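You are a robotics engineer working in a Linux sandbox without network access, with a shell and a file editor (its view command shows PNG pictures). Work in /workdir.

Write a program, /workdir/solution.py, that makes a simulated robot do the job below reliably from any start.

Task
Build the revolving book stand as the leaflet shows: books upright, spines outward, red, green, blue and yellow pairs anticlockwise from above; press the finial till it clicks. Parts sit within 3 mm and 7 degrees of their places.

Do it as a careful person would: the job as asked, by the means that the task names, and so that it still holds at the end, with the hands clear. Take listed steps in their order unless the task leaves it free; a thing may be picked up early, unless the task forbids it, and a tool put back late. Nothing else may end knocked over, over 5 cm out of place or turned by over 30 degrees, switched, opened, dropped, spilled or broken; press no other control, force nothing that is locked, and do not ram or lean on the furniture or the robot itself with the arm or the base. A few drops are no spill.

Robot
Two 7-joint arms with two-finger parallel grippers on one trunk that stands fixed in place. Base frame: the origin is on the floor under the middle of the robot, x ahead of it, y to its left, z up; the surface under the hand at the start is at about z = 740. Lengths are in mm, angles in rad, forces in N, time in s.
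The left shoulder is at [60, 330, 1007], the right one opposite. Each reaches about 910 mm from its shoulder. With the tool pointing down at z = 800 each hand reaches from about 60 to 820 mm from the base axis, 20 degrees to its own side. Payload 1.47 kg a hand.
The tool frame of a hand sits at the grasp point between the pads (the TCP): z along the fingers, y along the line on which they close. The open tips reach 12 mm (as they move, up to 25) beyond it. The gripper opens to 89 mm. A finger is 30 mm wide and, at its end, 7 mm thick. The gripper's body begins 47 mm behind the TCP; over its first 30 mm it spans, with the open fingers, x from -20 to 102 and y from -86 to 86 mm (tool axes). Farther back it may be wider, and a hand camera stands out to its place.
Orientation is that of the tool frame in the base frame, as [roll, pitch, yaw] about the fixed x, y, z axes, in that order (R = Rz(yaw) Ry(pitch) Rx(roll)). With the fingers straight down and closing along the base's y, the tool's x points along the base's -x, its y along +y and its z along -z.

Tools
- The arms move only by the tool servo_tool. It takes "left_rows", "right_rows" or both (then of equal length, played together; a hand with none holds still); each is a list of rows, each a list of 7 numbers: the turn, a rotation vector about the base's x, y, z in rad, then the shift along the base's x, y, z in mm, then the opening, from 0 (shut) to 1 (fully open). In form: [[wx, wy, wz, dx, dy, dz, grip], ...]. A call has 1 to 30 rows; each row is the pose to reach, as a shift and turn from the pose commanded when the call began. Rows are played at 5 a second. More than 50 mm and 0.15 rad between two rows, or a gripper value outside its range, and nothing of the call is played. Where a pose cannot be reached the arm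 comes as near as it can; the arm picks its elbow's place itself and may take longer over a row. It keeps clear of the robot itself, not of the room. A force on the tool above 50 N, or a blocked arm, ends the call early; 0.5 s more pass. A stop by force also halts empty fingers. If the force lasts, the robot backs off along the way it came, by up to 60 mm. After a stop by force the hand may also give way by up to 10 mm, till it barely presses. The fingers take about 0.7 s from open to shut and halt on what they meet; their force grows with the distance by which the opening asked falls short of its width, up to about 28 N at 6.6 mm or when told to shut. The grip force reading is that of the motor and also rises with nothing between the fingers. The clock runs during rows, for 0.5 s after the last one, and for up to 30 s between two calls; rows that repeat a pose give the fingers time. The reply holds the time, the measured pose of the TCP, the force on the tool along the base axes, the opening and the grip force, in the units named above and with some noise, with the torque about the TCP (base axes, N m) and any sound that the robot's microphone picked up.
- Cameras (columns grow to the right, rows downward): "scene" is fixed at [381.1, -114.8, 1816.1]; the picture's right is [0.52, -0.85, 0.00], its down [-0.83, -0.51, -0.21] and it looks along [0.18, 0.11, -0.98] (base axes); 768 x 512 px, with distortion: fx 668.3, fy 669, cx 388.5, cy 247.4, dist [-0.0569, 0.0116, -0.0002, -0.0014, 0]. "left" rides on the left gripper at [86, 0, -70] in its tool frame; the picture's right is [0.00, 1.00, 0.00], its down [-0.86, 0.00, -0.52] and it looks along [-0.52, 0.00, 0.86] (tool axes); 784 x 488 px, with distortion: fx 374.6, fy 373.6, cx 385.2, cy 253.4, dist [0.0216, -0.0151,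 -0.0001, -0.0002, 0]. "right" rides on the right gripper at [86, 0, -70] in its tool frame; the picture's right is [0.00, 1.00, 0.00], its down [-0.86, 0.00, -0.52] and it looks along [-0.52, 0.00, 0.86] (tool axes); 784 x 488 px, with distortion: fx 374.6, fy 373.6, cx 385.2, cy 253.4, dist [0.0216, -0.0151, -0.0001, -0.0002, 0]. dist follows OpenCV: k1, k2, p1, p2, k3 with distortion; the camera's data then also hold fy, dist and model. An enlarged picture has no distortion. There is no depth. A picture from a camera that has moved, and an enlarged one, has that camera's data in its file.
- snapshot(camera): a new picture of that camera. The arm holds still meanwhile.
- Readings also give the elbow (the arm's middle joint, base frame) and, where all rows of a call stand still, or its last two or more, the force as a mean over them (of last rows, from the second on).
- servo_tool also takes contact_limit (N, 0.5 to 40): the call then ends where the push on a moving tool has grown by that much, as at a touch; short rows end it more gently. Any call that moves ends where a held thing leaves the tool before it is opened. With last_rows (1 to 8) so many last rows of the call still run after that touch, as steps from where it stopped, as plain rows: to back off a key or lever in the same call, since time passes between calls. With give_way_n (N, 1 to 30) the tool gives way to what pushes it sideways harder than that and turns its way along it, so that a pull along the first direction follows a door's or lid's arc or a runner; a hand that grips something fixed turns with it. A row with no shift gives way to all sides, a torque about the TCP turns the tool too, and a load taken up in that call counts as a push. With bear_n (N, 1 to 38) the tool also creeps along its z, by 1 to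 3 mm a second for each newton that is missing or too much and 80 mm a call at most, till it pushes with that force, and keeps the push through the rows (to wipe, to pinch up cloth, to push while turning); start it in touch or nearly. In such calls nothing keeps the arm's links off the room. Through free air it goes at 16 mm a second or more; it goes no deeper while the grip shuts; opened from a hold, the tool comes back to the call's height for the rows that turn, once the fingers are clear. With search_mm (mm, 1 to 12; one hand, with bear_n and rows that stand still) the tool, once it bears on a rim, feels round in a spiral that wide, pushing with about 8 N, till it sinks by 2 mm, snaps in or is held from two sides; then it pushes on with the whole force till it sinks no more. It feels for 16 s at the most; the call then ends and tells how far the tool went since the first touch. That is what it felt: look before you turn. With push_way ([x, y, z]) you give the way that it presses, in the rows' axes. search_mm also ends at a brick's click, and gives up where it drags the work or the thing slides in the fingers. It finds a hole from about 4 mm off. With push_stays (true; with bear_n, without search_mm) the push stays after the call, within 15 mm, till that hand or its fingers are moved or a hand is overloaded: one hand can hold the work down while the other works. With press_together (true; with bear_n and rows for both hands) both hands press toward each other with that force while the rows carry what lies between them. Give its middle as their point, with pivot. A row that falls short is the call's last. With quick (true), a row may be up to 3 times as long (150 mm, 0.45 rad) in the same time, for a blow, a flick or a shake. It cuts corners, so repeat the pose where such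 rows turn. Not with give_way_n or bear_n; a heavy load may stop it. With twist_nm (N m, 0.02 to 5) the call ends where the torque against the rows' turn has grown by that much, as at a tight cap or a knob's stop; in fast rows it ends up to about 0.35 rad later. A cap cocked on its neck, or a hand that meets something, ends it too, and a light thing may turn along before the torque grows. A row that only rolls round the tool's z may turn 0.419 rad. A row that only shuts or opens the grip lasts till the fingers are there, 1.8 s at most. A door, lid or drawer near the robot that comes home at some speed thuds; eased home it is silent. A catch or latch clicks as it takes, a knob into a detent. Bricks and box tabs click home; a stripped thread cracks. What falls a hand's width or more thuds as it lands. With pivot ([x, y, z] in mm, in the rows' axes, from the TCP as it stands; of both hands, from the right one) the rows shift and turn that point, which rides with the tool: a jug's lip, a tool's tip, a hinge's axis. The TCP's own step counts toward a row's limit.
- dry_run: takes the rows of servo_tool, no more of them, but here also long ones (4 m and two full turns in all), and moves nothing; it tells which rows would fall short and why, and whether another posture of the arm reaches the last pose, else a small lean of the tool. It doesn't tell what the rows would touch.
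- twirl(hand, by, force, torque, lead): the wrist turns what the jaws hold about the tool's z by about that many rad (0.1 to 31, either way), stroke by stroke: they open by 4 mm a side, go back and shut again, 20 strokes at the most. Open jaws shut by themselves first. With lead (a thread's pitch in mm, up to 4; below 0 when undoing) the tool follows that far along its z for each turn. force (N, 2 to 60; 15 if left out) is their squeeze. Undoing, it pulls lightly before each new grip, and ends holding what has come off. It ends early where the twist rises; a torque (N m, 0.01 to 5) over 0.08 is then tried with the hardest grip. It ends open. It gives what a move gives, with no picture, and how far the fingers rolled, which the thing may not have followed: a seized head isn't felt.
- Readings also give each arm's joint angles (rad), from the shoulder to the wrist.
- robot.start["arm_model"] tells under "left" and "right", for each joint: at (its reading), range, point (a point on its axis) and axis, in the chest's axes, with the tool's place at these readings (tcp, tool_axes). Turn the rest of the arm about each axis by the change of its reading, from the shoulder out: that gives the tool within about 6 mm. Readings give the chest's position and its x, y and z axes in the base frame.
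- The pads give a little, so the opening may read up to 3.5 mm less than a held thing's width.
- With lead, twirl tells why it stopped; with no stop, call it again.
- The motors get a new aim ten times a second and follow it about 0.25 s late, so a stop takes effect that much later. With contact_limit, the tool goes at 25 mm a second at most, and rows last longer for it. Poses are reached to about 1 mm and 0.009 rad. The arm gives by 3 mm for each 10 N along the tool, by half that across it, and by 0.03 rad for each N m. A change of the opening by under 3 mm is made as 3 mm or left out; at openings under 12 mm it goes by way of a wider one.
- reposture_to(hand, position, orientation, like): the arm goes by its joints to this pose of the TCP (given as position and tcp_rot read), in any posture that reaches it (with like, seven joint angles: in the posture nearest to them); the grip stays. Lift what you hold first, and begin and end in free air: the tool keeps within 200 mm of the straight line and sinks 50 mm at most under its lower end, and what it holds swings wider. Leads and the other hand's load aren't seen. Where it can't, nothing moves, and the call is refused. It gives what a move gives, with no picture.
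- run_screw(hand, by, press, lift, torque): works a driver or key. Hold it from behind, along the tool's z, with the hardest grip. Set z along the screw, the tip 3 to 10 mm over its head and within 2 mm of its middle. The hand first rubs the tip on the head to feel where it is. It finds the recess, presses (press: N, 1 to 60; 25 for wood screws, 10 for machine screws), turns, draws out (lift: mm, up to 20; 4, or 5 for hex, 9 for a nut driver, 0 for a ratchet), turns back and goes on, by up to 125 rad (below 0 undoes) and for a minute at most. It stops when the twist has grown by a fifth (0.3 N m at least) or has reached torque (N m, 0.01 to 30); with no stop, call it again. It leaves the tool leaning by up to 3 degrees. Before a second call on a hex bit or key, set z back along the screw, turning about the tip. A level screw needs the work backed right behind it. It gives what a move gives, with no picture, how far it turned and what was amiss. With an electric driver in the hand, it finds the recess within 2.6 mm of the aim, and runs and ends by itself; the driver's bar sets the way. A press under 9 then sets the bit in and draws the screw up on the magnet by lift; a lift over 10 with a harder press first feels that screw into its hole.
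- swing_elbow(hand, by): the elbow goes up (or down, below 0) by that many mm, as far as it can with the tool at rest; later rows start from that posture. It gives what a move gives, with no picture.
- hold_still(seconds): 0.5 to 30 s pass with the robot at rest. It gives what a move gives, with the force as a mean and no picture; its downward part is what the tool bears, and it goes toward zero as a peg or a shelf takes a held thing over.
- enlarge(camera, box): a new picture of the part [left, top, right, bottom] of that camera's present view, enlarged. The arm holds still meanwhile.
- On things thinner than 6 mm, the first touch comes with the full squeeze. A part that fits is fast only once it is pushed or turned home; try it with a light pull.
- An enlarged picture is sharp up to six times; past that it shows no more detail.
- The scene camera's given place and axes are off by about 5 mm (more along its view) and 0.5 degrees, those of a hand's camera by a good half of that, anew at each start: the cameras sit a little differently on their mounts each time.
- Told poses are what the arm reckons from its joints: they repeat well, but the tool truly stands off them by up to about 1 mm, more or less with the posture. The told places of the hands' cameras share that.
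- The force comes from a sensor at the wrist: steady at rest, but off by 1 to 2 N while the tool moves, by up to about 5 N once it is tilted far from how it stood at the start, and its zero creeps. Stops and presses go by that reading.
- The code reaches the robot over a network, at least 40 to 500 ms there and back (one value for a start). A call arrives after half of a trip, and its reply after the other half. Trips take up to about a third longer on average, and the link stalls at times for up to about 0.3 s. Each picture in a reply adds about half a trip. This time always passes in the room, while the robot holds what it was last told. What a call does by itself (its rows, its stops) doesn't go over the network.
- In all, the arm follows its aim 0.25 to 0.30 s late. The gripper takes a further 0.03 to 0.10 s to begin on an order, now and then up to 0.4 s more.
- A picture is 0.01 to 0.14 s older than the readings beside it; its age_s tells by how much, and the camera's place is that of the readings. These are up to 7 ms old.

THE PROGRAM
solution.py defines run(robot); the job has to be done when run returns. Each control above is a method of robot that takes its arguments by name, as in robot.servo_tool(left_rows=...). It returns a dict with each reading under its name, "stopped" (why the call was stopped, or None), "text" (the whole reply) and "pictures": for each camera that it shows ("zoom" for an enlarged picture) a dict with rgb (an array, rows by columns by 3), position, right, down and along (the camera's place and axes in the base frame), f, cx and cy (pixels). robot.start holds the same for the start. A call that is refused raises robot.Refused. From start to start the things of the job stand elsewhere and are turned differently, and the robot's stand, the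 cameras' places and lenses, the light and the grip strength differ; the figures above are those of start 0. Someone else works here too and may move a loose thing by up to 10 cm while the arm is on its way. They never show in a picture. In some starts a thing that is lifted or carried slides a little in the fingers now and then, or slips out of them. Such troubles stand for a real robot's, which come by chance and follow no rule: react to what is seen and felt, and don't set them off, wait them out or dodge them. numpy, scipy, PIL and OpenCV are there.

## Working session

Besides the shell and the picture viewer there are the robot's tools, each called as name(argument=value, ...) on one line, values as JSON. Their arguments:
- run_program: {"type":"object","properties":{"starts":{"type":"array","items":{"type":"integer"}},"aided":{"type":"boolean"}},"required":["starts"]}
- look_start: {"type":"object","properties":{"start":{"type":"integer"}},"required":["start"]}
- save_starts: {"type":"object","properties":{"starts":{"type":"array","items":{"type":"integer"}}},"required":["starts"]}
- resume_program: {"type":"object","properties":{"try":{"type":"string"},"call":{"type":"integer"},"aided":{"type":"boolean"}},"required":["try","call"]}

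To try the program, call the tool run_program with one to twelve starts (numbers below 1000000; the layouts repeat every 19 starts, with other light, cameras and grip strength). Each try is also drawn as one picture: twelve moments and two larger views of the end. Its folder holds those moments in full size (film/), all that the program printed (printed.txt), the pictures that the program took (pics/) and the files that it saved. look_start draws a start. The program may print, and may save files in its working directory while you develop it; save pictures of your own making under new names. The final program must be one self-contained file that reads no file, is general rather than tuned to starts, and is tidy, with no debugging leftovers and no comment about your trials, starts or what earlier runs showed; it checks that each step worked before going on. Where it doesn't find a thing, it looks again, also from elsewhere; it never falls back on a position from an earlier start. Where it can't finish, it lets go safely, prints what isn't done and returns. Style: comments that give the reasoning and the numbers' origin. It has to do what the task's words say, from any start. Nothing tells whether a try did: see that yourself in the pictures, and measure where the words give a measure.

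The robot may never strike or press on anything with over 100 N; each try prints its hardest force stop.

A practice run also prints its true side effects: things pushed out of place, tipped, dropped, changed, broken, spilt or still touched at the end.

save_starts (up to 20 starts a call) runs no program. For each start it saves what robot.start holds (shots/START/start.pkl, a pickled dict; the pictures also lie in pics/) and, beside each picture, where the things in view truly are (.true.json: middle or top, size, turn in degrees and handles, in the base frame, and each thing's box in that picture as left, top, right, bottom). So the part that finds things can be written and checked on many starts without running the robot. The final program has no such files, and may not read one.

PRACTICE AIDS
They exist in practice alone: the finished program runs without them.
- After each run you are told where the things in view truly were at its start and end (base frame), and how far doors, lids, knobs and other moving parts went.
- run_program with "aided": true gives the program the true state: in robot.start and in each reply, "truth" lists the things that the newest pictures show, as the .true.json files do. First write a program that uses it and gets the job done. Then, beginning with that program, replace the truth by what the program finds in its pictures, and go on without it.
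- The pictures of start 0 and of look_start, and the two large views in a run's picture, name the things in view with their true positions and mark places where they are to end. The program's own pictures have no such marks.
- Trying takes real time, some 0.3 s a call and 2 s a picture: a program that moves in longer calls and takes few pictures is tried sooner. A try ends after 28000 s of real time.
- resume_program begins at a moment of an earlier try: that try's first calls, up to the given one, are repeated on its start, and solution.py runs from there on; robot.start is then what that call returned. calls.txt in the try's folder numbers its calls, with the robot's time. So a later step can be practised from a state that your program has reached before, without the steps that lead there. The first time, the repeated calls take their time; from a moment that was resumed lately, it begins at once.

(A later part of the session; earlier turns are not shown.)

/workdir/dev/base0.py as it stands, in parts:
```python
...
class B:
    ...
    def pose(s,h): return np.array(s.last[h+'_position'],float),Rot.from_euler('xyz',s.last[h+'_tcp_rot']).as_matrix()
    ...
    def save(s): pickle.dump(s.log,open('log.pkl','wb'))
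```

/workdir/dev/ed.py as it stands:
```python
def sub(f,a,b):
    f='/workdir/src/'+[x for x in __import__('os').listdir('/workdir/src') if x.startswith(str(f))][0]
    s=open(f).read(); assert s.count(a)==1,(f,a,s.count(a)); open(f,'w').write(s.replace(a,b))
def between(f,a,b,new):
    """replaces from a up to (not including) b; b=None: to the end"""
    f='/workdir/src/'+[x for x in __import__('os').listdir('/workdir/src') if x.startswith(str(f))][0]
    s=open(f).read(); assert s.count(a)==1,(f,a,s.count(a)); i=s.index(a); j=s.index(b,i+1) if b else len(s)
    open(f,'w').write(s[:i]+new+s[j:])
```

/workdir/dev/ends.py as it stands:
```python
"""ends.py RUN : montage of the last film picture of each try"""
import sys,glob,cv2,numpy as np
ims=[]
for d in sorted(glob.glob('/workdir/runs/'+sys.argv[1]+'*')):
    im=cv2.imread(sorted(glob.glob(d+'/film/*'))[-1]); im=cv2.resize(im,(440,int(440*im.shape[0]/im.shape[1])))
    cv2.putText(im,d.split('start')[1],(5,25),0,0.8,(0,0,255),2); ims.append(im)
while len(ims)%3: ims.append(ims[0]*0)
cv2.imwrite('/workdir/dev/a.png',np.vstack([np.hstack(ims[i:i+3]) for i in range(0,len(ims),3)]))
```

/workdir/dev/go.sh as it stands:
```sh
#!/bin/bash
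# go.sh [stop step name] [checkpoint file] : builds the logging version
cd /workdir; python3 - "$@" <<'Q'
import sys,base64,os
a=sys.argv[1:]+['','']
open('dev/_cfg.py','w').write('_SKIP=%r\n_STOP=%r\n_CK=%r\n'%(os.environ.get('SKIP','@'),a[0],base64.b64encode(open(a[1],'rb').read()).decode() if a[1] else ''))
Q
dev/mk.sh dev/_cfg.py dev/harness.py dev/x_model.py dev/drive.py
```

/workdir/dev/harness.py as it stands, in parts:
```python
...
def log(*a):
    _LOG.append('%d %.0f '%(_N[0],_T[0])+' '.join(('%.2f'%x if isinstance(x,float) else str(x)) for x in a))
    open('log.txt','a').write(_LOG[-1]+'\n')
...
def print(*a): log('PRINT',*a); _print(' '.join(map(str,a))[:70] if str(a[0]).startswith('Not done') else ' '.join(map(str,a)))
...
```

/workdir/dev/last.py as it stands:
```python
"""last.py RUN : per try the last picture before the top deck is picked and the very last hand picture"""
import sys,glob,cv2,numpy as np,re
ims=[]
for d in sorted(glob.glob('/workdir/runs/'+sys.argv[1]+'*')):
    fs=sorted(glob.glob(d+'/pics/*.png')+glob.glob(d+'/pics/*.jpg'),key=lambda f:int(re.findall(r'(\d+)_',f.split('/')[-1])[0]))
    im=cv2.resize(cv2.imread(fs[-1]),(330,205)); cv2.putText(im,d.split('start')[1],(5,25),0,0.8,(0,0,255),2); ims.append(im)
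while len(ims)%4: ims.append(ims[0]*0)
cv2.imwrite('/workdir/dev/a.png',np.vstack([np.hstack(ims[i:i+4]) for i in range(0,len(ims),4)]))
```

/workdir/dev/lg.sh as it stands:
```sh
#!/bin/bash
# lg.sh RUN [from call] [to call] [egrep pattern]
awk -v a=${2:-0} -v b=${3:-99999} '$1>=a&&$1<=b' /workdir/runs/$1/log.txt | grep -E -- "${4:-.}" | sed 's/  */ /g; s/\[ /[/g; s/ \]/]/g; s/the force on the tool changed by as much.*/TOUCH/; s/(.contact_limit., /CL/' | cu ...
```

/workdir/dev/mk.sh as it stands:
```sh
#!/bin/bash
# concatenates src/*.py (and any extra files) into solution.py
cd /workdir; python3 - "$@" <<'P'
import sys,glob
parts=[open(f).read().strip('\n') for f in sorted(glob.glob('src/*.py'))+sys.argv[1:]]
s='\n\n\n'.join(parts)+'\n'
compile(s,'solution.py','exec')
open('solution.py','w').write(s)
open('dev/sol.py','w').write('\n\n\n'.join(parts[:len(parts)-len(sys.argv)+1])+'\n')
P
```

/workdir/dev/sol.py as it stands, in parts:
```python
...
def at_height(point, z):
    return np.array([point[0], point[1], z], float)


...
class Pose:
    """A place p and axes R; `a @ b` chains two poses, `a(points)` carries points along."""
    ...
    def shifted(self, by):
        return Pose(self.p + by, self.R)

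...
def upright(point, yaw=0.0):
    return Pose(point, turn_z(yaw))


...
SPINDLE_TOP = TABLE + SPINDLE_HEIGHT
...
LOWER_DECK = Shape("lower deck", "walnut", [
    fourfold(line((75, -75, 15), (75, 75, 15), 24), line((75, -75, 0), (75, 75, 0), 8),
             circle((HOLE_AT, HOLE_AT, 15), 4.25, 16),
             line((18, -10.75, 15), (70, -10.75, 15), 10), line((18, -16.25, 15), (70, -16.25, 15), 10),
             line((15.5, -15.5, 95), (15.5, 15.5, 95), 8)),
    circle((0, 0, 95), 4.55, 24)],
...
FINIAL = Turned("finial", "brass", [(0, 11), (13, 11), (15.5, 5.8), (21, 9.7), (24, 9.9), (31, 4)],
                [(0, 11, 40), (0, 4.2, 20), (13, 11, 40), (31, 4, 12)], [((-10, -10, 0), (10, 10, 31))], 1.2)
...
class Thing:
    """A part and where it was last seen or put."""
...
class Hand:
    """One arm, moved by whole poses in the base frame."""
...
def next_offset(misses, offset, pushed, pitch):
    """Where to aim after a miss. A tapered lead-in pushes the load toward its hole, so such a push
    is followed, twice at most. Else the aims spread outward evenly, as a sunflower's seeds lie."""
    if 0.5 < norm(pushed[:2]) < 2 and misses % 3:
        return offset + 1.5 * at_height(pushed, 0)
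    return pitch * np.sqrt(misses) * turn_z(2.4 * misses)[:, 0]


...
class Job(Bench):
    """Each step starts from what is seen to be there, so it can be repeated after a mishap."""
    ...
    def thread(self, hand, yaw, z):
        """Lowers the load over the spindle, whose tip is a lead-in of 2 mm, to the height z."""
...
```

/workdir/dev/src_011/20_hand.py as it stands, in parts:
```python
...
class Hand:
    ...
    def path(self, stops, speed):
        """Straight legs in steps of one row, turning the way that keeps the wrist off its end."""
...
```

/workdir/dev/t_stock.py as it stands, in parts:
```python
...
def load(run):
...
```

run_program(starts=[259,268,269,270,271,272,273,274,275,276,277])

```text
start 259: the program ran to its end; ended at 2555 s after 1629 calls; force stops 0; side effects: stand finial on the floor; picture: runs/079_start259/film.png
truly, at the start (base frame, mm): weighted foot middle [602.0, -36.0, 818.0], turned 57.0 degrees; bearing ring middle [576.0, 130.0, 752.0], turned -56.0 degrees; lower deck middle [624.0, 293.0, 795.0], turned -92.0 degrees; top deck middle [458.0, 298.0, 759.0], turned -92.0 degrees; partition middle [406.0, 152.0, 792.0], turned -92.0 degrees; turned post middle [430.0, -191.0, 799.0], turned -90.0 degrees; miniature book middle [591.0, -260.0, 783.0], turned -75.0 degrees; miniature book middle [471.0, -303.0, 783.0], turned -168.0 degrees; partition middle [448.0, 150.0, 792.0], turned -92.0 degrees; turned post middle [430.0, -247.0, 799.0], turned -90.0 degrees; miniature book middle [478.0, -198.0, 783.0], turned 89.0 degrees; miniature book middle [368.0, -328.0, 775.0], turned 174.0 degrees; partition middle [490.0, 149.0, 792.0], turned -92.0 degrees; turned post middle [430.0, -303.0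, 799.0], turned -90.0 degrees; miniature book middle [591.0, -314.0, 783.0], turned 101.0 degrees; miniature book middle [605.0, -188.0, 783.0], turned -92.0 degrees
truly, at the end (base frame, mm): weighted foot middle [520.0, -53.0, 818.0], turned 58.0 degrees; lower deck middle [520.0, -52.0, 813.0], turned -179.0 degrees; top deck middle [520.0, -53.0, 873.0], turned -90.0 degrees; partition middle [477.0, -42.0, 816.0], turned 1.0 degrees; turned post middle [455.0, 13.0, 821.0], turned 24.0 degrees; miniature book middle [476.0, -60.0, 816.0], turned -90.0 degrees; miniature book middle [475.0, -92.0, 816.0], turned -90.0 degrees; turned post middle [585.0, -116.0, 821.0], turned -135.0 degrees; miniature book middle [560.0, -96.0, 816.0], turned 0.0 degrees; turned post middle [584.0, 13.0, 821.0], turned -67.0 degrees; turned post middle [455.0, -118.0, 821.0], turned -112.0 degrees; miniature book middle [479.0, -7.0, 816.0], turned -180.0 degrees
the lower deck, attempt 1: the lower deck slipped out of the fingers
post 3, attempt 1: the post slipped out of the fingers
post 4, attempt 1: the post is not where it was seen
blue book 2, attempt 1: the blue book slipped out of the fingers
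yellow book 2, attempt 1: the yellow book slipped out of the fingers
the finial, attempt 1: the finial does not go down the spindle
the finial, attempt 2: the finial slipped out of the fingers
the finial, attempt 3: the finial is not where it was seen
the finial, attempt 4: the finial is not where it was seen
the finial, attempt 5: no finial is in sight
the finial, attempt 6: no finial is in sight
the finial, attempt 7: the finial is not where it was seen
the finial, attempt 8: no finial is in sight
the finial, attempt 9: the finial is not where it was seen
the finial, attempt 10: no finial is in sight
the finial, attempt 11: no finial is in sight
the finial, attempt 12: the left arm was stopped: stopped in row 10 (left hand): the force on the tool changed by as much as was asked; the commanded pose now lies on the row's line, as far along as the tool got
Not done: the finial

start 268: the program ran to its end; ended at 1144 s after 824 calls; force stops 0; side effects: none; picture: runs/079_start268/film.png
truly, at the start (base frame, mm): weighted foot middle [488.0, -44.0, 818.0], turned 7.0 degrees; bearing ring middle [524.0, 178.0, 752.0], turned 60.0 degrees; lower deck middle [518.0, 293.0, 795.0], turned -90.0 degrees; top deck middle [352.0, 293.0, 759.0], turned -90.0 degrees; partition middle [305.0, 145.0, 792.0], turned -90.0 degrees; turned post middle [349.0, -175.0, 799.0], turned -102.0 degrees; miniature book middle [509.0, -265.0, 783.0], turned -99.0 degrees; partition middle [347.0, 145.0, 792.0], turned -90.0 degrees; turned post middle [338.0, -230.0, 799.0], turned -102.0 degrees; miniature book middle [431.0, -189.0, 783.0], turned -106.0 degrees; miniature book middle [485.0, -379.0, 783.0], turned -98.0 degrees; partition middle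 [389.0, 145.0, 792.0], turned -90.0 degrees; turned post middle [326.0, -285.0, 799.0], turned -102.0 degrees; miniature book middle [377.0, -311.0, 783.0], turned -44.0 degrees; miniature book middle [521.0, -208.0, 783.0], turned -104.0 degrees; partition middle [431.0, 145.0, 792.0], turned -90.0 degrees
truly, at the end (base frame, mm): lower deck middle [488.0, -44.0, 813.0], turned -88.0 degrees; top deck middle [489.0, -45.0, 873.0], turned -88.0 degrees; turned post middle [426.0, -112.0, 821.0], turned 57.0 degrees; miniature book middle [444.0, -53.0, 816.0], turned -88.0 degrees; miniature book middle [445.0, -85.0, 816.0], turned -88.0 degrees; turned post middle [556.0, -107.0, 821.0], turned -124.0 degrees; turned post middle [551.0, 23.0, 821.0], turned -99.0 degrees; miniature book middle [532.0, -3.0, 816.0], turned 92.0 degrees; miniature book middle [533.0, -35.0, 816.0], turned 92.0 degrees; partition middle [533.0, -56.0, 815.0], turned 3.0 degrees; turned post middle [421.0, 19.0, 821.0], turned 57.0 degrees; finial middle [488.0, -44.0, 900.0], turned 177.0 degrees; polishing cloth middle [554.0, -584.0, 767.0], its own corners [[539.0, -569.0, 741.0], [576.0, -677.0, 748.0], [577.0, -525.0, 792.0], [576.0, -466.0, 741.0]], 19% lying open; book board middle [425.0, -277.0, 749.0], turned -102.0 degrees

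start 269: the program ran to its end; ended at 1330 s after 901 calls; force stops 0; side effects: none; picture: runs/079_start269/film.png
truly, at the start (base frame, mm): weighted foot middle [517.0, -57.0, 818.0], turned -95.0 degrees; bearing ring middle [605.0, 69.0, 752.0], turned 31.0 degrees; lower deck middle [621.0, 208.0, 795.0], turned -90.0 degrees; top deck middle [452.0, 243.0, 759.0], turned -90.0 degrees; partition middle [405.0, 95.0, 792.0], turned -90.0 degrees; turned post middle [430.0, -241.0, 799.0], turned -90.0 degrees; miniature book middle [574.0, -300.0, 783.0], turned 53.0 degrees; miniature book middle [484.0, -350.0, 783.0], turned -105.0 degrees; partition middle [447.0, 95.0, 792.0], turned -90.0 degrees; turned post middle [430.0, -297.0, 799.0], turned -90.0 degrees; miniature book middle [513.0, -238.0, 783.0], turned -94.0 degrees; miniature book middle [605.0, -412.0, 783.0], turned -86.0 degrees; partition middle [489.0, 95.0, 792.0], turned -90.0 degrees; turned post middle [430.0, -353.0, 799.0], turned -90.0 degrees; miniature book middle [398.0, -480.0, 775.0], turned -14.0 degrees; miniature book middle [605.0, -238.0, 783.0], turned -92.0 degrees
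truly, at the end (base frame, mm): weighted foot middle [520.0, -72.0, 818.0], turned -96.0 degrees; bearing ring middle [520.0, -72.0, 762.0], turned 42.0 degrees; lower deck middle [520.0, -72.0, 813.0], turned -88.0 degrees; top deck middle [520.0, -72.0, 873.0], turned -88.0 degrees; partition middle [476.0, -60.0, 815.0], turned 2.0 degrees; miniature book middle [476.0, -80.0, 816.0], turned -88.0 degrees; miniature book middle [477.0, -113.0, 816.0], turned -88.0 degrees; partition middle [532.0, -28.0, 815.0], turned 93.0 degrees; turned post middle [458.0, -139.0, 821.0], turned 158.0 degrees; partition middle [508.0, -116.0, 815.0], turned -88.0 degrees; turned post middle [453.0, -10.0, 821.0], turned 70.0 degrees; finial middle [520.0, -72.0, 900.0], turned 90.0 degrees

start 270: the program ran to its end; ended at 1314 s after 925 calls; force stops 0; side effects: none; picture: runs/079_start270/film.png
truly, at the start (base frame, mm): weighted foot middle [490.0, -143.0, 818.0], turned -19.0 degrees; bearing ring middle [468.0, 72.0, 752.0], turned -146.0 degrees; lower deck middle [515.0, 195.0, 795.0], turned -92.0 degrees; top deck middle [349.0, 200.0, 759.0], turned -92.0 degrees; partition middle [298.0, 54.0, 792.0], turned -92.0 degrees; turned post middle [330.0, -291.0, 799.0], turned -90.0 degrees; miniature book middle [505.0, -346.0, 783.0], turned -87.0 degrees; miniature book middle [584.0, -463.0, 775.0], turned 162.0 degrees; partition middle [340.0, 53.0, 792.0], turned -92.0 degrees; turned post middle [330.0, -347.0, 799.0], turned -90.0 degrees; miniature book middle [413.0, -288.0, 783.0], turned -94.0 degrees; miniature book middle [352.0, -539.0, 775.0], turned -153.0 degrees; partition middle [382.0, 51.0, 792.0], turned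 -92.0 degrees; turned post middle [330.0, -403.0, 799.0], turned -90.0 degrees; miniature book middle [413.0, -462.0, 783.0], turned -88.0 degrees; miniature book middle [505.0, -288.0, 783.0], turned -92.0 degrees
truly, at the end (base frame, mm): weighted foot middle [428.0, -108.0, 818.0], turned -20.0 degrees; bearing ring middle [428.0, -108.0, 762.0], turned -135.0 degrees; lower deck middle [428.0, -108.0, 813.0], turned -88.0 degrees; top deck middle [428.0, -108.0, 873.0], turned -88.0 degrees; turned post middle [361.0, -45.0, 821.0], turned 69.0 degrees; miniature book middle [384.0, -148.0, 816.0], turned -88.0 degrees; miniature book middle [383.0, -117.0, 816.0], turned -88.0 degrees; partition middle [440.0, -64.0, 815.0], turned 92.0 degrees; turned post middle [491.0, -41.0, 821.0], turned -65.0 degrees; miniature book middle [437.0, -152.0, 816.0], turned 2.0 degrees; partition middle [384.0, -96.0, 815.0], turned 1.0 degrees; turned post middle [365.0, -175.0, 821.0], turned 25.0 degrees; miniature book middle [472.0, -67.0, 816.0], turned 92.0 degrees; miniature book middle [473.0, -98.0, 816.0], turned 91.0 degrees; partition middle [472.0, -120.0, 815.0], turned 2.0 degrees; miniature book middle [387.0, -64.0, 816.0], turned -178.0 degrees
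the foot, attempt 1: the foot is not where it was seen
post 1, attempt 1: the post slipped out of the fingers
yellow book 1, attempt 1: the yellow book slipped out of the fingers

start 271: the program ran to its end; ended at 1318 s after 938 calls; force stops 0; side effects: none; picture: runs/079_start271/film.png
truly, at the start (base frame, mm): weighted foot middle [555.0, -121.0, 818.0], turned -94.0 degrees; bearing ring middle [578.0, 79.0, 752.0], turned -179.0 degrees; lower deck middle [568.0, 193.0, 795.0], turned -90.0 degrees; top deck middle [402.0, 193.0, 759.0], turned -90.0 degrees; partition middle [355.0, 45.0, 792.0], turned -90.0 degrees; turned post middle [380.0, -291.0, 799.0], turned -90.0 degrees; miniature book middle [555.0, -346.0, 783.0], turned -87.0 degrees; miniature book middle [437.0, -528.0, 775.0], turned -6.0 degrees; partition middle [397.0, 45.0, 792.0], turned -90.0 degrees; turned post middle [380.0, -347.0, 799.0], turned -90.0 degrees; miniature book middle [438.0, -284.0, 783.0], turned 106.0 degrees; miniature book middle [510.0, -531.0, 775.0], turned -97.0 degrees; partition middle [439.0, 45.0, 792.0], turned -90.0 degrees; turned post middle [380.0, -403.0, 799.0], turned -90.0 degrees; miniature book middle [418.0, -401.0, 783.0], turned 171.0 degrees; miniature book middle [555.0, -288.0, 783.0], turned -92.0 degrees
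truly, at the end (base frame, mm): weighted foot middle [419.0, -129.0, 818.0], turned -96.0 degrees; lower deck middle [419.0, -129.0, 813.0], turned -95.0 degrees; top deck middle [420.0, -130.0, 873.0], turned -95.0 degrees; turned post middle [478.0, -200.0, 821.0], turned -118.0 degrees; miniature book middle [374.0, -132.0, 816.0], turned -95.0 degrees; turned post middle [490.0, -70.0, 821.0], turned -72.0 degrees; miniature book middle [455.0, -177.0, 816.0], turned -5.0 degrees; turned post middle [348.0, -188.0, 821.0], turned 151.0 degrees; miniature book middle [467.0, -93.0, 816.0], turned 85.0 degrees; turned post middle [361.0, -59.0, 821.0], turned 63.0 degrees; miniature book middle [416.0, -83.0, 816.0], turned 175.0 degrees; finial middle [419.0, -129.0, 900.0], turned -13.0 degrees; book board middle [475.0, -375.0, 749.0], turned -90.0 degrees; polishing cloth middle [604.0, -684.0, 767.0], its own corners [[589.0, -669.0, 741.0], [626.0, -777.0, 748.0], [628.0, -625.0, 792.0], [626.0, -566.0, 741.0]], 19% lying open

start 272: the program ran to its end; ended at 2873 s after 1662 calls; force stops 0; side effects: none; picture: runs/079_start272/film.png
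truly, at the start (base frame, mm): weighted foot middle [548.0, 8.0, 818.0], turned 163.0 degrees; bearing ring middle [581.0, 205.0, 752.0], turned -94.0 degrees; lower deck middle [615.0, 351.0, 795.0], turned -94.0 degrees; top deck middle [449.0, 363.0, 759.0], turned -94.0 degrees; partition middle [392.0, 218.0, 792.0], turned -94.0 degrees; turned post middle [430.0, -141.0, 799.0], turned -90.0 degrees; miniature book middle [605.0, -196.0, 783.0], turned -87.0 degrees; miniature book middle [588.0, -246.0, 783.0], turned -65.0 degrees; partition middle [434.0, 216.0, 792.0], turned -94.0 degrees; turned post middle [430.0, -197.0, 799.0], turned -90.0 degrees; miniature book middle [513.0, -138.0, 783.0], turned -94.0 degrees; miniature book middle [390.0, -388.0, 775.0], turned 78.0 degrees; partition middle [476.0, 213.0, 792.0], turned -94.0 degrees; turned post middle [430.0, -253.0, 799.0], turned -90.0 degrees; miniature book middle [590.0, -381.0, 775.0], turned -94.0 degrees; miniature book middle [605.0, -138.0, 783.0], turned -92.0 degrees
truly, at the end (base frame, mm): weighted foot middle [472.0, 13.0, 818.0], turned 164.0 degrees; lower deck middle [472.0, 14.0, 813.0], turned -88.0 degrees; top deck middle [472.0, 14.0, 873.0], turned -88.0 degrees; turned post middle [409.0, -53.0, 821.0], turned 92.0 degrees; miniature book middle [428.0, -27.0, 816.0], turned -89.0 degrees; miniature book middle [428.0, 5.0, 816.0], turned -88.0 degrees; partition middle [484.0, 58.0, 815.0], turned -89.0 degrees; turned post middle [536.0, 81.0, 821.0], turned -88.0 degrees; turned post middle [405.0, 77.0, 821.0], turned 47.0 degrees; miniature book middle [516.0, 55.0, 816.0], turned 91.0 degrees; miniature book middle [463.0, 59.0, 816.0], turned -178.0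 degrees; miniature book middle [432.0, 58.0, 816.0], turned -178.0 degrees; finial middle [472.0, 13.0, 900.0], turned 178.0 degrees
the bearing ring, attempt 1: the bearing ring slipped out of the fingers
the bearing ring, attempt 2: the bearing ring slipped out of the fingers
green book 1, attempt 1: the green book slipped out of the fingers
green book 1, attempt 2: no green book is in sight
green book 1, attempt 3: the green book slipped out of the fingers
yellow book 2, attempt 1: the yellow book slipped out of the fingers
yellow book 2, attempt 2: the right arm fell short of its aim
yellow book 2, attempt 3: the yellow book slipped out of the fingers
yellow book 2, attempt 4: the right arm fell short of its aim
yellow book 2, attempt 5: the right arm fell short of its aim
yellow book 2, attempt 6: the right arm fell short of its aim
yellow book 2, attempt 7: the right arm fell short of its aim
yellow book 2, attempt 8: the right arm fell short of its aim
the finial, attempt 1: no finial is in sight

start 273: the program ran to its end; ended at 1368 s after 1001 calls; force stops 0; side effects: none; picture: runs/079_start273/film.png
truly, at the start (base frame, mm): weighted foot middle [494.0, -128.0, 818.0], turned -74.0 degrees; bearing ring middle [477.0, 42.0, 752.0], turned -96.0 degrees; lower deck middle [516.0, 187.0, 795.0], turned -96.0 degrees; top deck middle [351.0, 205.0, 759.0], turned -96.0 degrees; partition middle [288.0, 62.0, 792.0], turned -96.0 degrees; turned post middle [330.0, -291.0, 799.0], turned -90.0 degrees; miniature book middle [505.0, -346.0, 783.0], turned -87.0 degrees; miniature book middle [587.0, -417.0, 775.0], turned -2.0 degrees; partition middle [330.0, 58.0, 792.0], turned -96.0 degrees; turned post middle [330.0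, -347.0, 799.0], turned -90.0 degrees; miniature book middle [413.0, -288.0, 783.0], turned -94.0 degrees; miniature book middle [605.0, -503.0, 775.0], turned 60.0 degrees; partition middle [372.0, 53.0, 792.0], turned -96.0 degrees; turned post middle [330.0, -403.0, 799.0], turned -90.0 degrees; miniature book middle [376.0, -539.0, 775.0], turned 56.0 degrees; miniature book middle [505.0, -288.0, 783.0], turned -92.0 degrees
truly, at the end (base frame, mm): weighted foot middle [497.0, -94.0, 818.0], turned -78.0 degrees; bearing ring middle [497.0, -94.0, 762.0], turned -104.0 degrees; lower deck middle [497.0, -94.0, 813.0], turned -89.0 degrees; top deck middle [498.0, -94.0, 873.0], turned -89.0 degrees; miniature book middle [453.0, -134.0, 816.0], turned -90.0 degrees; miniature book middle [453.0, -102.0, 816.0], turned -89.0 degrees; turned post middle [434.0, -159.0, 821.0], turned 113.0 degrees; miniature book middle [543.0, -84.0, 816.0], turned 90.0 degrees; partition middle [454.0, -81.0, 815.0], turned 1.0 degrees; turned post middle [431.0, -30.0, 821.0], turned 91.0 degrees; finial middle [497.0, -94.0, 900.0], turned 98.0 degrees; book board middle [425.0, -375.0, 749.0], turned -90.0 degrees; polishing cloth middle [554.0, -684.0, 767.0], its own corners [[539.0, -669.0, 741.0], [576.0, -777.0, 748.0], [578.0, -625.0, 792.0], [576.0, -566.0, 741.0]], 19% lying open
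the foot, attempt 1: the foot is not where it was seen
yellow book 1, attempt 1: the yellow book slipped out of the fingers
yellow book 2, attempt 1: the yellow book slipped out of the fingers

start 274: the program ran to its end; ended at 1338 s after 864 calls; force stops 0; side effects: none; picture: runs/079_start274/film.png
truly, at the start (base frame, mm): weighted foot middle [612.0, -104.0, 818.0], turned 174.0 degrees; bearing ring middle [602.0, 68.0, 752.0], turned 19.0 degrees; lower deck middle [618.0, 243.0, 795.0], turned -90.0 degrees; top deck middle [452.0, 243.0, 759.0], turned -90.0 degrees; partition middle [405.0, 95.0, 792.0], turned -90.0 degrees; turned post middle [430.0, -241.0, 799.0], turned -90.0 degrees; miniature book middle [573.0, -315.0, 783.0], turned 23.0 degrees; miniature book middle [521.0, -394.0, 783.0], turned -57.0 degrees; partition middle [447.0, 95.0, 792.0], turned -90.0 degrees; turned post middle [430.0, -297.0, 799.0], turned -90.0 degrees; miniature book middle [513.0, -238.0, 783.0], turned -94.0 degrees; miniature book middle [698.0, -340.0, 775.0], turned 159.0 degrees; partition middle [489.0, 95.0, 792.0], turned -90.0 degrees; turned post middle [430.0, -353.0, 799.0], turned -90.0 degrees; miniature book middle [365.0, -484.0, 775.0], turned -98.0 degrees; miniature book middle [605.0, -238.0, 783.0], turned -92.0 degrees
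truly, at the end (base frame, mm): weighted foot middle [521.0, -70.0, 818.0], turned 173.0 degrees; lower deck middle [521.0, -69.0, 813.0], turned -88.0 degrees; top deck middle [521.0, -70.0, 873.0], turned -88.0 degrees; miniature book middle [477.0, -110.0, 816.0], turned -89.0 degrees; miniature book middle [476.0, -78.0, 816.0], turned -89.0 degrees; partition middle [533.0, -25.0, 815.0], turned 92.0 degrees; turned post middle [458.0, -136.0, 821.0], turned 68.0 degrees; partition middle [478.0, -57.0, 815.0], turned 2.0 degrees; turned post middle [455.0, -6.0, 821.0], turned 70.0 degrees; miniature book middle [565.0, -29.0, 816.0], turned 92.0 degrees; turned post middle [584.0, -2.0, 821.0], turned -66.0 degrees; miniature book middle [512.0, -24.0, 816.0], turned -179.0 degrees; miniature book middle [481.0, -25.0, 816.0], turned -178.0 degrees; finial middle [521.0, -70.0, 900.0], turned 154.0 degrees

start 275: the program ran to its end; ended at 1272 s after 843 calls; force stops 0; side effects: none; picture: runs/079_start275/film.png
truly, at the start (base frame, mm): weighted foot middle [383.0, -84.0, 818.0], turned -71.0 degrees; bearing ring middle [490.0, 105.0, 752.0], turned -156.0 degrees; lower deck middle [518.0, 243.0, 795.0], turned -90.0 degrees; top deck middle [352.0, 243.0, 759.0], turned -90.0 degrees; partition middle [305.0, 95.0, 792.0], turned -90.0 degrees; turned post middle [330.0, -241.0, 799.0], turned -90.0 degrees; miniature book middle [505.0, -296.0, 783.0], turned -87.0 degrees; miniature book middle [425.0, -413.0, 783.0], turned -72.0 degrees; partition middle [347.0, 95.0, 792.0], turned -90.0 degrees; turned post middle [330.0, -297.0, 799.0], turned -90.0 degrees; miniature book middle [430.0, -236.0, 783.0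], turned 131.0 degrees; miniature book middle [505.0, -412.0, 783.0], turned -86.0 degrees; partition middle [389.0, 95.0, 792.0], turned -90.0 degrees; turned post middle [330.0, -353.0, 799.0], turned -90.0 degrees; miniature book middle [593.0, -366.0, 775.0], turned -157.0 degrees; miniature book middle [505.0, -238.0, 783.0], turned -92.0 degrees
truly, at the end (base frame, mm): weighted foot middle [383.0, -84.0, 818.0], turned -71.0 degrees; bearing ring middle [383.0, -84.0, 762.0], turned -162.0 degrees; lower deck middle [383.0, -83.0, 813.0], turned -90.0 degrees; top deck middle [383.0, -84.0, 873.0], turned -90.0 degrees; partition middle [370.0, -127.0, 815.0], turned -90.0 degrees; turned post middle [319.0, -148.0, 821.0], turned 67.0 degrees; miniature book middle [338.0, -123.0, 816.0], turned -90.0 degrees; miniature book middle [338.0, -91.0, 816.0], turned -90.0 degrees; partition middle [340.0, -70.0, 815.0], turned 0.0 degrees; turned post middle [448.0, -148.0, 821.0], turned -112.0 degrees; miniature book middle [423.0, -128.0, 816.0], turned 0.0 degrees; miniature book middle [391.0, -128.0, 816.0], turned 0.0 degrees; partition middle [396.0, -39.0, 815.0], turned 90.0 degrees; turned post middle [318.0, -18.0, 821.0], turned 68.0 degrees; partition middle [427.0, -97.0, 815.0], turned 1.0 degrees; turned post middle [448.0, -18.0, 821.0], turned -67.0 degrees

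start 276: the program ran to its end; ended at 1296 s after 918 calls; force stops 0; side effects: none; picture: runs/079_start276/film.png
truly, at the start (base frame, mm): weighted foot middle [447.0, -92.0, 818.0], turned -87.0 degrees; bearing ring middle [297.0, 4.0, 744.0], turned 33.0 degrees; lower deck middle [518.0, 243.0, 795.0], turned -90.0 degrees; top deck middle [352.0, 243.0, 759.0], turned -90.0 degrees; partition middle [305.0, 95.0, 792.0], turned -90.0 degrees; turned post middle [330.0, -241.0, 799.0], turned -90.0 degrees; miniature book middle [505.0, -296.0, 783.0], turned -87.0 degrees; miniature book middle [278.0, -476.0, 775.0], turned 27.0 degrees; partition middle [347.0, 95.0, 792.0], turned -90.0 degrees; turned post middle [330.0, -297.0, 799.0], turned -90.0 degrees; miniature book middle [413.0, -238.0, 783.0], turned -94.0 degrees; miniature book middle [592.0, -353.0, 775.0], turned 6.0 degrees; partition middle [389.0, 95.0, 792.0], turned -90.0 degrees; turned post middle [330.0, -353.0, 799.0], turned -90.0 degrees; miniature book middle [445.0, -351.0, 783.0], turned -24.0 degrees; miniature book middle [505.0, -238.0, 783.0], turned -92.0 degrees
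truly, at the end (base frame, mm): lower deck middle [447.0, -92.0, 813.0], turned -89.0 degrees; top deck middle [448.0, -92.0, 873.0], turned -89.0 degrees; turned post middle [381.0, -29.0, 821.0], turned 46.0 degrees; miniature book middle [403.0, -132.0, 816.0], turned -89.0 degrees; miniature book middle [403.0, -100.0, 816.0], turned -89.0 degrees; partition middle [404.0, -79.0, 815.0], turned 1.0 degrees; turned post middle [384.0, -158.0, 821.0], turned 91.0 degrees; finial middle [447.0, -92.0, 900.0], turned -62.0 degrees; polishing cloth middle [554.0, -634.0, 767.0], its own corners [[539.0, -619.0, 741.0], [576.0, -727.0, 748.0], [578.0, -575.0, 792.0], [576.0, -516.0, 741.0]], 19% lying open; book board middle [425.0, -325.0, 749.0], turned -90.0 degrees
the finial, attempt 1: the finial is not where it was seen

start 277: the program ran to its end; ended at 1128 s after 788 calls; force stops 0; side effects: none; picture: runs/079_start277/film.png
truly, at the start (base frame, mm): weighted foot middle [459.0, -75.0, 818.0], turned -171.0 degrees; bearing ring middle [595.0, 3.0, 744.0], turned 5.0 degrees; lower deck middle [565.0, 263.0, 795.0], turned -88.0 degrees; top deck middle [399.0, 257.0, 759.0], turned -88.0 degrees; partition middle [357.0, 108.0, 792.0], turned -88.0 degrees; turned post middle [380.0, -241.0, 799.0], turned -90.0 degrees; miniature book middle [555.0, -296.0, 783.0], turned -87.0 degrees; miniature book middle [463.0, -354.0, 783.0], turned -93.0 degrees; partition middle [399.0, 109.0, 792.0], turned -88.0 degrees; turned post middle [380.0, -297.0, 799.0], turned -90.0 degrees; miniature book middle [463.0, -238.0, 783.0], turned -94.0 degrees; miniature book middle [349.0, -480.0, 775.0], turned 75.0 degrees; partition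 middle [441.0, 111.0, 792.0], turned -88.0 degrees; turned post middle [380.0, -353.0, 799.0], turned -90.0 degrees; miniature book middle [463.0, -412.0, 783.0], turned -88.0 degrees; miniature book middle [555.0, -238.0, 783.0], turned -92.0 degrees
truly, at the end (base frame, mm): weighted foot middle [459.0, -75.0, 818.0], turned -171.0 degrees; lower deck middle [459.0, -75.0, 813.0], turned -88.0 degrees; top deck middle [459.0, -75.0, 873.0], turned -88.0 degrees; partition middle [447.0, -119.0, 815.0], turned -88.0 degrees; turned post middle [396.0, -141.0, 821.0], turned 69.0 degrees; miniature book middle [414.0, -83.0, 816.0], turned -88.0 degrees; miniature book middle [415.0, -116.0, 816.0], turned -88.0 degrees; partition middle [503.0, -87.0, 815.0], turned 2.0 degrees; turned post middle [392.0, -12.0, 821.0], turned 70.0 degrees; miniature book middle [500.0, -119.0, 816.0], turned 2.0 degrees; partition middle [471.0, -31.0, 815.0], turned 92.0 degrees; turned post middle [522.0, -8.0, 821.0], turned -66.0 degrees; miniature book middle [504.0, -65.0, 816.0], turned 92.0 degrees; partition middle [416.0, -63.0, 815.0], turned 2.0 degrees; turned post middle [526.0, -138.0, 821.0], turned -111.0 degrees; miniature book middle [418.0, -31.0, 816.0], turned -178.0 degrees
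```

```bash
cd /workdir; python3 dev/ends.py 079; python3 dev/last.py 079 && cp dev/a.png dev/c.png; python3 - <<'E'
import json,glob,os
from PIL import Image, ImageDraw
L=[]
for f in sorted(glob.glob('runs/079_start259/pics/*.json'),key=lambda f:int(os.path.basename(f).split('_')[0])):
    n=int(os.path.basename(f).split('_')[0])
    if 1080<=n<=1400 and 'zoom' in f:
        j=json.load(open(f)); L.append((n,f[:-5]+'.png',[round(x,1) for x in j['position']],[round(x,2) for x in j['along']]))
print(' '.join(f"{n}{p}{a[2]}" for n,f,p,a in L).replace(', ',','))
L=L[-36:]; cols,w=6,260; h=int(w*488/784); S=Image.new('RGB',(cols*w,h*((len(L)+cols-1)//cols)))
for k,(n,f,p,a) in enumerate(L):
    im=Image.open(f).convert('RGB').resize((w,h)); ImageDraw.Draw(im).text((3,3),f"{n} {p}",fill=(255,255,0)); S.paste(im,((k%cols)*w,(k//cols)*h))
S.save('dev/b.png')
E
```

```text
1080[477.9,-46.0,1034.9]-0.88 1084[477.6,-44.7,947.7]-0.88 1085[477.6,-44.7,947.7]-0.88 1089[478.3,-45.1,931.5]-0.89 1095[476.0,132.4,1003.8]-0.77 1101[477.1,141.3,1004.0]-0.77 1112[477.7,132.2,1004.3]-0.78 1114[509.5,132.5,1003.5]-0.77 1116[701.9,-9.2,1005.0]-0.78 1118[701.5,-41.6,1004.5]-0.78 1120[560.4,-234.6,1004.2]-0.77 1122[528.4,-233.5,1003.5]-0.78 1125[336.4,-91.1,1003.7]-0.77 1127[336.1,-59.2,1003.9]-0.77 1132[650.9,-63.3,1015.6]-0.86 1136[533.6,-95.2,1015.0]-0.86 1142[534.2,-94.6,1014.7]-0.86 1148[533.5,-94.6,1015.1]-0.86 1150[561.6,-39.0,1015.9]-0.86 1153[507.6,-182.8,1015.4]-0.85 1155[587.3,-107.3,1049.2]-0.85 1157[548.3,340.1,1014.8]-0.86 1160[544.9,295.4,882.8]-0.86 1178[607.2,-52.0,1045.3]-0.86 1180[606.6,-7.1,1044.8]-0.86 1182[662.8,226.0,1015.1]-0.86 1185[703.5,204.5,886.0]-0.86 1189[704.9,204.7,849.0]-0.85 1208[613.7,557.8,1015.8]-0.86 1211[660.4,558.8,876.8]-0.86 1219[660.8,579.6,814.8]-0.68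 1228[443.5,-53.4,1023.6]-0.64 1229[443.5,-53.4,1023.8]-0.64 1233[446.2,-54.3,1004.7]-0.64 1238[445.4,-53.6,1001.3]-0.64 1242[446.4,-54.9,1003.1]-0.64 1244[446.0,-55.9,1015.0]-0.64 1245[446.1,-55.9,1014.8]-0.64 1248[446.1,-54.9,1003.7]-0.64 1253[444.6,-54.6,1001.0]-0.63 1259[445.3,-55.6,1001.8]-0.64 1261[445.3,-55.5,1012.7]-0.64 1262[445.4,-55.6,1012.8]-0.64 1268[445.4,-53.9,1001.6]-0.64 1274[444.9,-54.8,1001.6]-0.64 1282[448.2,-54.6,1006.9]-0.63 1284[447.9,-54.9,1012.9]-0.63 1291[443.6,-53.5,1007.5]-0.63 1297[447.2,-56.5,1007.1]-0.63 1303[447.5,-50.8,1007.5]-0.64 1323[616.5,555.7,1015.6]-0.86 1368[412.7,-114.9,1014.5]-0.85
```

View /workdir/dev/c.png

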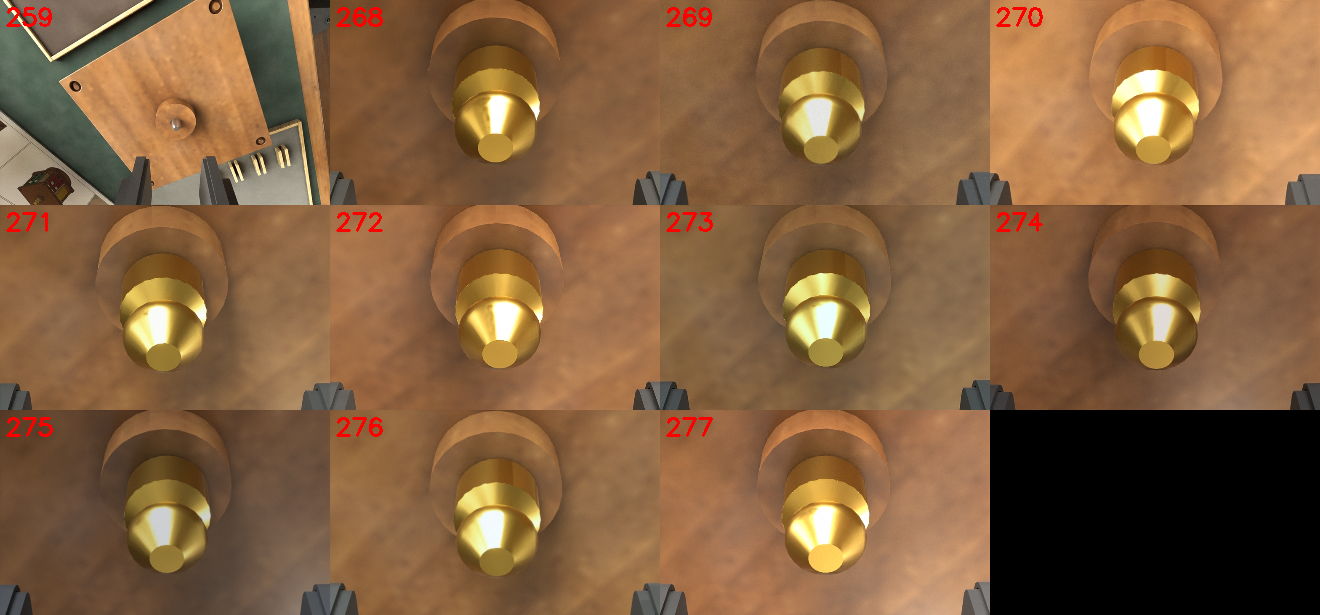

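View /workdir/dev/b.png

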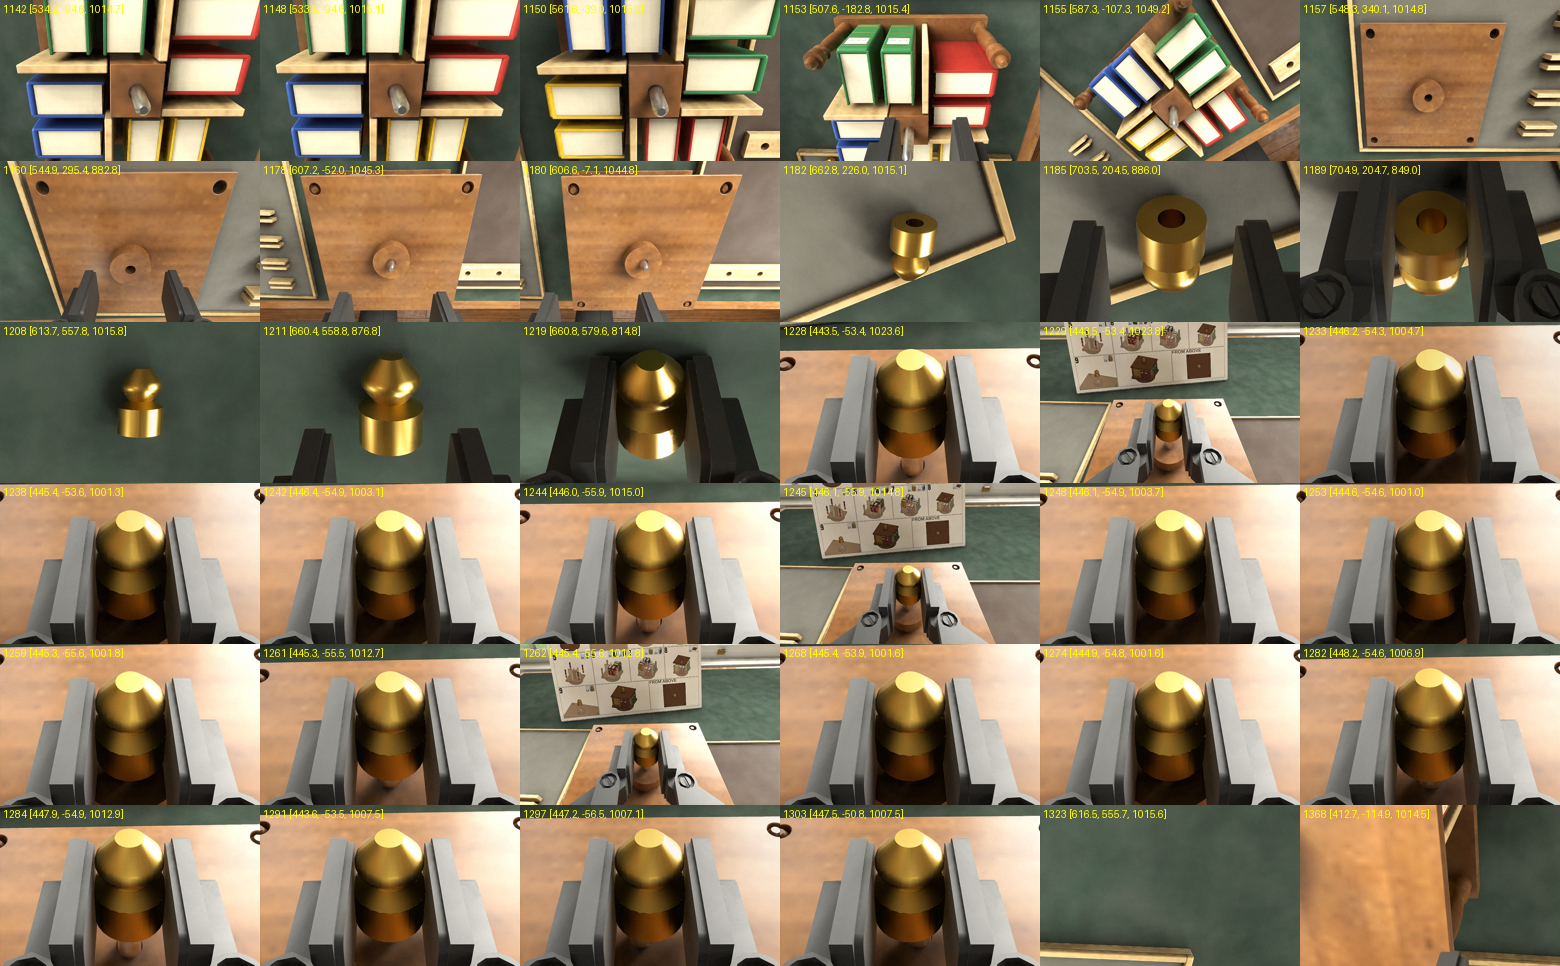

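```bash
cd /workdir && python3 - <<'E'
import sys; sys.path.insert(0,'dev')
from ed import sub
sub('40', "thing, offset, tip = hand.thing, np.zeros(3), -np.inf", "thing, offset, stops = hand.thing, np.zeros(3), {}")
sub('40', '''            # A miss rests on the tip, so the way down from there holds even if the load's height is misjudged.
            if self.put(hand, z, 5) or tip - thing.pose.p[2] > SPINDLE_TOP - z - 2:
                return
            tip = max(tip, thing.pose.p[2])
            offset = next_offset(count + 1, offset, thing.pose.p - before, 1.0)
''', '''            if self.put(hand, z, 5):
                return
            # A miss rests on the tip. Counted from there, the depth holds even if the load's height
            # in the hand is misjudged, so an earlier aim may turn out to have been right.
            stops[thing.pose.p[2]] = offset
            enough = max(stops) - (SPINDLE_TOP - z - 2)
            if thing.pose.p[2] < enough:
                return
            offset = (stops.pop(min(stops)) if min(stops) < enough
                      else next_offset(count + 1, offset, thing.pose.p - before, 1.0))
''')
E
dev/mk.sh; cp solution.py keep/solution_080.py; diff keep/solution_078.py solution.py; python3 dev/lint.py | head -3
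cat > dev/t_thread.py <<'E'
from sol import *
from unittest.mock import MagicMock
def trial(heights):
    J,h=MagicMock(),MagicMock(); J.spindle=np.array([520.,-53,740]); h.thing=Thing(FINIAL,Pose()); h.aim=Pose(); seen={}; log=[]; it=iter(heights)
    def settle(g): h.thing.pose=g
    def put(hand,z,l):
        key=tuple(h.thing.pose.p[:2].round(3)); 
        if key not in seen: seen[key]=next(it)-109
        h.thing.pose=upright(at_height(h.thing.pose.p,seen[key])); log.append(round(seen[key],1)); return seen[key]<z+3
    h.settle=settle; J.put=put
    try: Job.thread(J,h,0.,SPINDLE_TOP-7); print('in  ',log)
    except Trouble as t: print('fail',log)
print(SPINDLE_TOP)
trial([1004.7,1001.3,1003.1,1003.7,1001.1,1001.8,1001.6,1001.6,1006.9,1007.5,1007.1,1007.5])
trial([1005,1005.4,1004,1005,1006,1005.2,1003.5,1005,1005,1005.5,1005,1005.1])
trial([998])
E
(cd dev && python3 t_thread.py)
dev/go.sh "setting up the right camera" runs/073_start250/ck_70.pkl && cat >> solution.py <<'E'
_settle=Hand.settle; _miss=[0]
def _s(s,goal,*a):
    if s.thing.shape is LOWER_DECK and _miss[0]<2:
        _miss[0]+=1; goal=goal.shifted(np.array([6.,0,0]))
    return _settle(s,goal,*a)
Hand.settle=_s
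E
grep -c . runs/073_start250/calls.txt; sed -n 68,72p runs/073_start250/calls.txt
```

```text
2321c2321
<         thing, offset, tip = hand.thing, np.zeros(3), -np.inf
---
>         thing, offset, stops = hand.thing, np.zeros(3), {}
2330,2331c2330
<             # A miss rests on the tip, so the way down from there holds even if the load's height is misjudged.
<             if self.put(hand, z, 5) or tip - thing.pose.p[2] > SPINDLE_TOP - z - 2:
---
>             if self.put(hand, z, 5):
2333,2334c2332,2339
<             tip = max(tip, thing.pose.p[2])
<             offset = next_offset(count + 1, offset, thing.pose.p - before, 1.0)
---
>             # A miss rests on the tip. Counted from there, the depth holds even if the load's height
>             # in the hand is misjudged, so an earlier aim may turn out to have been right.
>             stops[thing.pose.p[2]] = offset
>             enough = max(stops) - (SPINDLE_TOP - z - 2)
>             if thing.pose.p[2] < enough:
>                 return
>             offset = (stops.pop(min(stops)) if min(stops) < enough
>                       else next_offset(count + 1, offset, thing.pose.p - before, 1.0))
unused top []
unused methods []
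unused attrs set()
896.0
in   [895.7, 892.3, 894.1, 894.7, 892.1, 892.8, 892.6, 892.6, 897.9, 892.1]
fail [896, 896.4, 895, 896, 897, 896.2, 894.5, 896, 896, 896.5, 896, 896.1]
in   [889]
245
68 150.2 s servo_tool
69 151.5 s servo_tool
70 151.7 s enlarge
71 154.1 s servo_tool
72 154.3 s enlarge
```

resume_program(try="073_start250", call=70)

```text
start 250: the program ran to its end; ended at 326 s after 110 calls; force stops 0; side effects: none; picture: runs/080_start250/film.png
truly, at the start (base frame, mm): weighted foot middle [517.0, -57.0, 818.0], turned -95.0 degrees; bearing ring middle [605.0, 69.0, 752.0], turned 31.0 degrees; lower deck middle [621.0, 208.0, 795.0], turned -90.0 degrees; top deck middle [452.0, 243.0, 759.0], turned -90.0 degrees; partition middle [405.0, 95.0, 792.0], turned -90.0 degrees; turned post middle [430.0, -241.0, 799.0], turned -90.0 degrees; miniature book middle [574.0, -300.0, 783.0], turned 53.0 degrees; miniature book middle [484.0, -350.0, 783.0], turned -105.0 degrees; partition middle [447.0, 95.0, 792.0], turned -90.0 degrees; turned post middle [430.0, -297.0, 799.0], turned -90.0 degrees; miniature book middle [513.0, -238.0, 783.0], turned -94.0 degrees; miniature book middle [605.0, -412.0, 783.0], turned -86.0 degrees; partition middle [489.0, 95.0, 792.0], turned -90.0 degrees; turned post middle [430.0, -353.0, 799.0], turned -90.0 degrees; miniature book middle [398.0, -480.0, 775.0], turned -14.0 degrees; miniature book middle [605.0, -238.0, 783.0], turned -92.0 degrees
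truly, at the end (base frame, mm): weighted foot middle [520.0, -71.0, 818.0], turned -97.0 degrees; lower deck middle [520.0, -71.0, 813.0], turned 180.0 degrees; top deck middle [452.0, 243.0, 759.0], turned -90.0 degrees; partition middle [405.0, 95.0, 792.0], turned -90.0 degrees; turned post middle [430.0, -241.0, 799.0], turned -90.0 degrees; miniature book middle [574.0, -300.0, 783.0], turned 53.0 degrees; miniature book middle [484.0, -350.0, 783.0], turned -105.0 degrees; partition middle [447.0, 95.0, 792.0], turned -90.0 degrees; turned post middle [430.0, -297.0, 799.0], turned -90.0 degrees; miniature book middle [513.0, -238.0, 783.0], turned -94.0 degrees; miniature book middle [605.0, -412.0, 783.0], turned -86.0 degrees; partition middle [489.0, 95.0, 792.0], turned -90.0 degrees; turned post middle [430.0, -353.0, 799.0], turned -90.0 degrees; miniature book middle [398.0, -480.0, 775.0], turned -14.0 degrees; miniature book middle [605.0, -238.0, 783.0], turned -92.0 degrees; partition middle [531.0, 95.0, 792.0], turned -90.0 degrees
the lower deck, attempt 1: the lower deck slipped out of the fingers
```

```bash
cd /workdir && dev/mk.sh; md5sum solution.py keep/solution_080.py; r=$(ls runs | tail -1); echo $r; W=150 dev/lg.sh $r 0 99999 'LOWER|STEP|attempt'; cat runs/$r/printed.txt | head; cat dev/ends.py; python3 dev/ends.py 079
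```

```text
43938bf72e578b1c2faaf53c8d5a104c  solution.py
43938bf72e578b1c2faaf53c8d5a104c  keep/solution_080.py
080_start250
70 0 STEP the bearing ring
93 183 LOWER bearing ring None [520.68 -70.1 825.86] 830.00
98 187 STEP the lower deck
119 230 LOWER finial None [452.7 387.64 750.89] 751.00
135 250 PRINT the lower deck, attempt 1: the lower deck slipped out of the fingers
163 303 LOWER lower deck None [525.97 -69.96 895.44] 766.00
167 308 LOWER lower deck None [525.6 -69.23 895.69] 766.00
175 322 LOWER lower deck None [520.11 -71.2 766.11] 766.00
the lower deck, attempt 1: the lower deck slipped out of the fingers
"""ends.py RUN : montage of the last film picture of each try"""
import sys,glob,cv2,numpy as np
ims=[]
for d in sorted(glob.glob('/workdir/runs/'+sys.argv[1]+'*')):
    im=cv2.imread(sorted(glob.glob(d+'/film/*'))[-1]); im=cv2.resize(im,(440,int(440*im.shape[0]/im.shape[1])))
    cv2.putText(im,d.split('start')[1],(5,25),0,0.8,(0,0,255),2); ims.append(im)
while len(ims)%3: ims.append(ims[0]*0)
cv2.imwrite('/workdir/dev/a.png',np.vstack([np.hstack(ims[i:i+3]) for i in range(0,len(ims),3)]))
```

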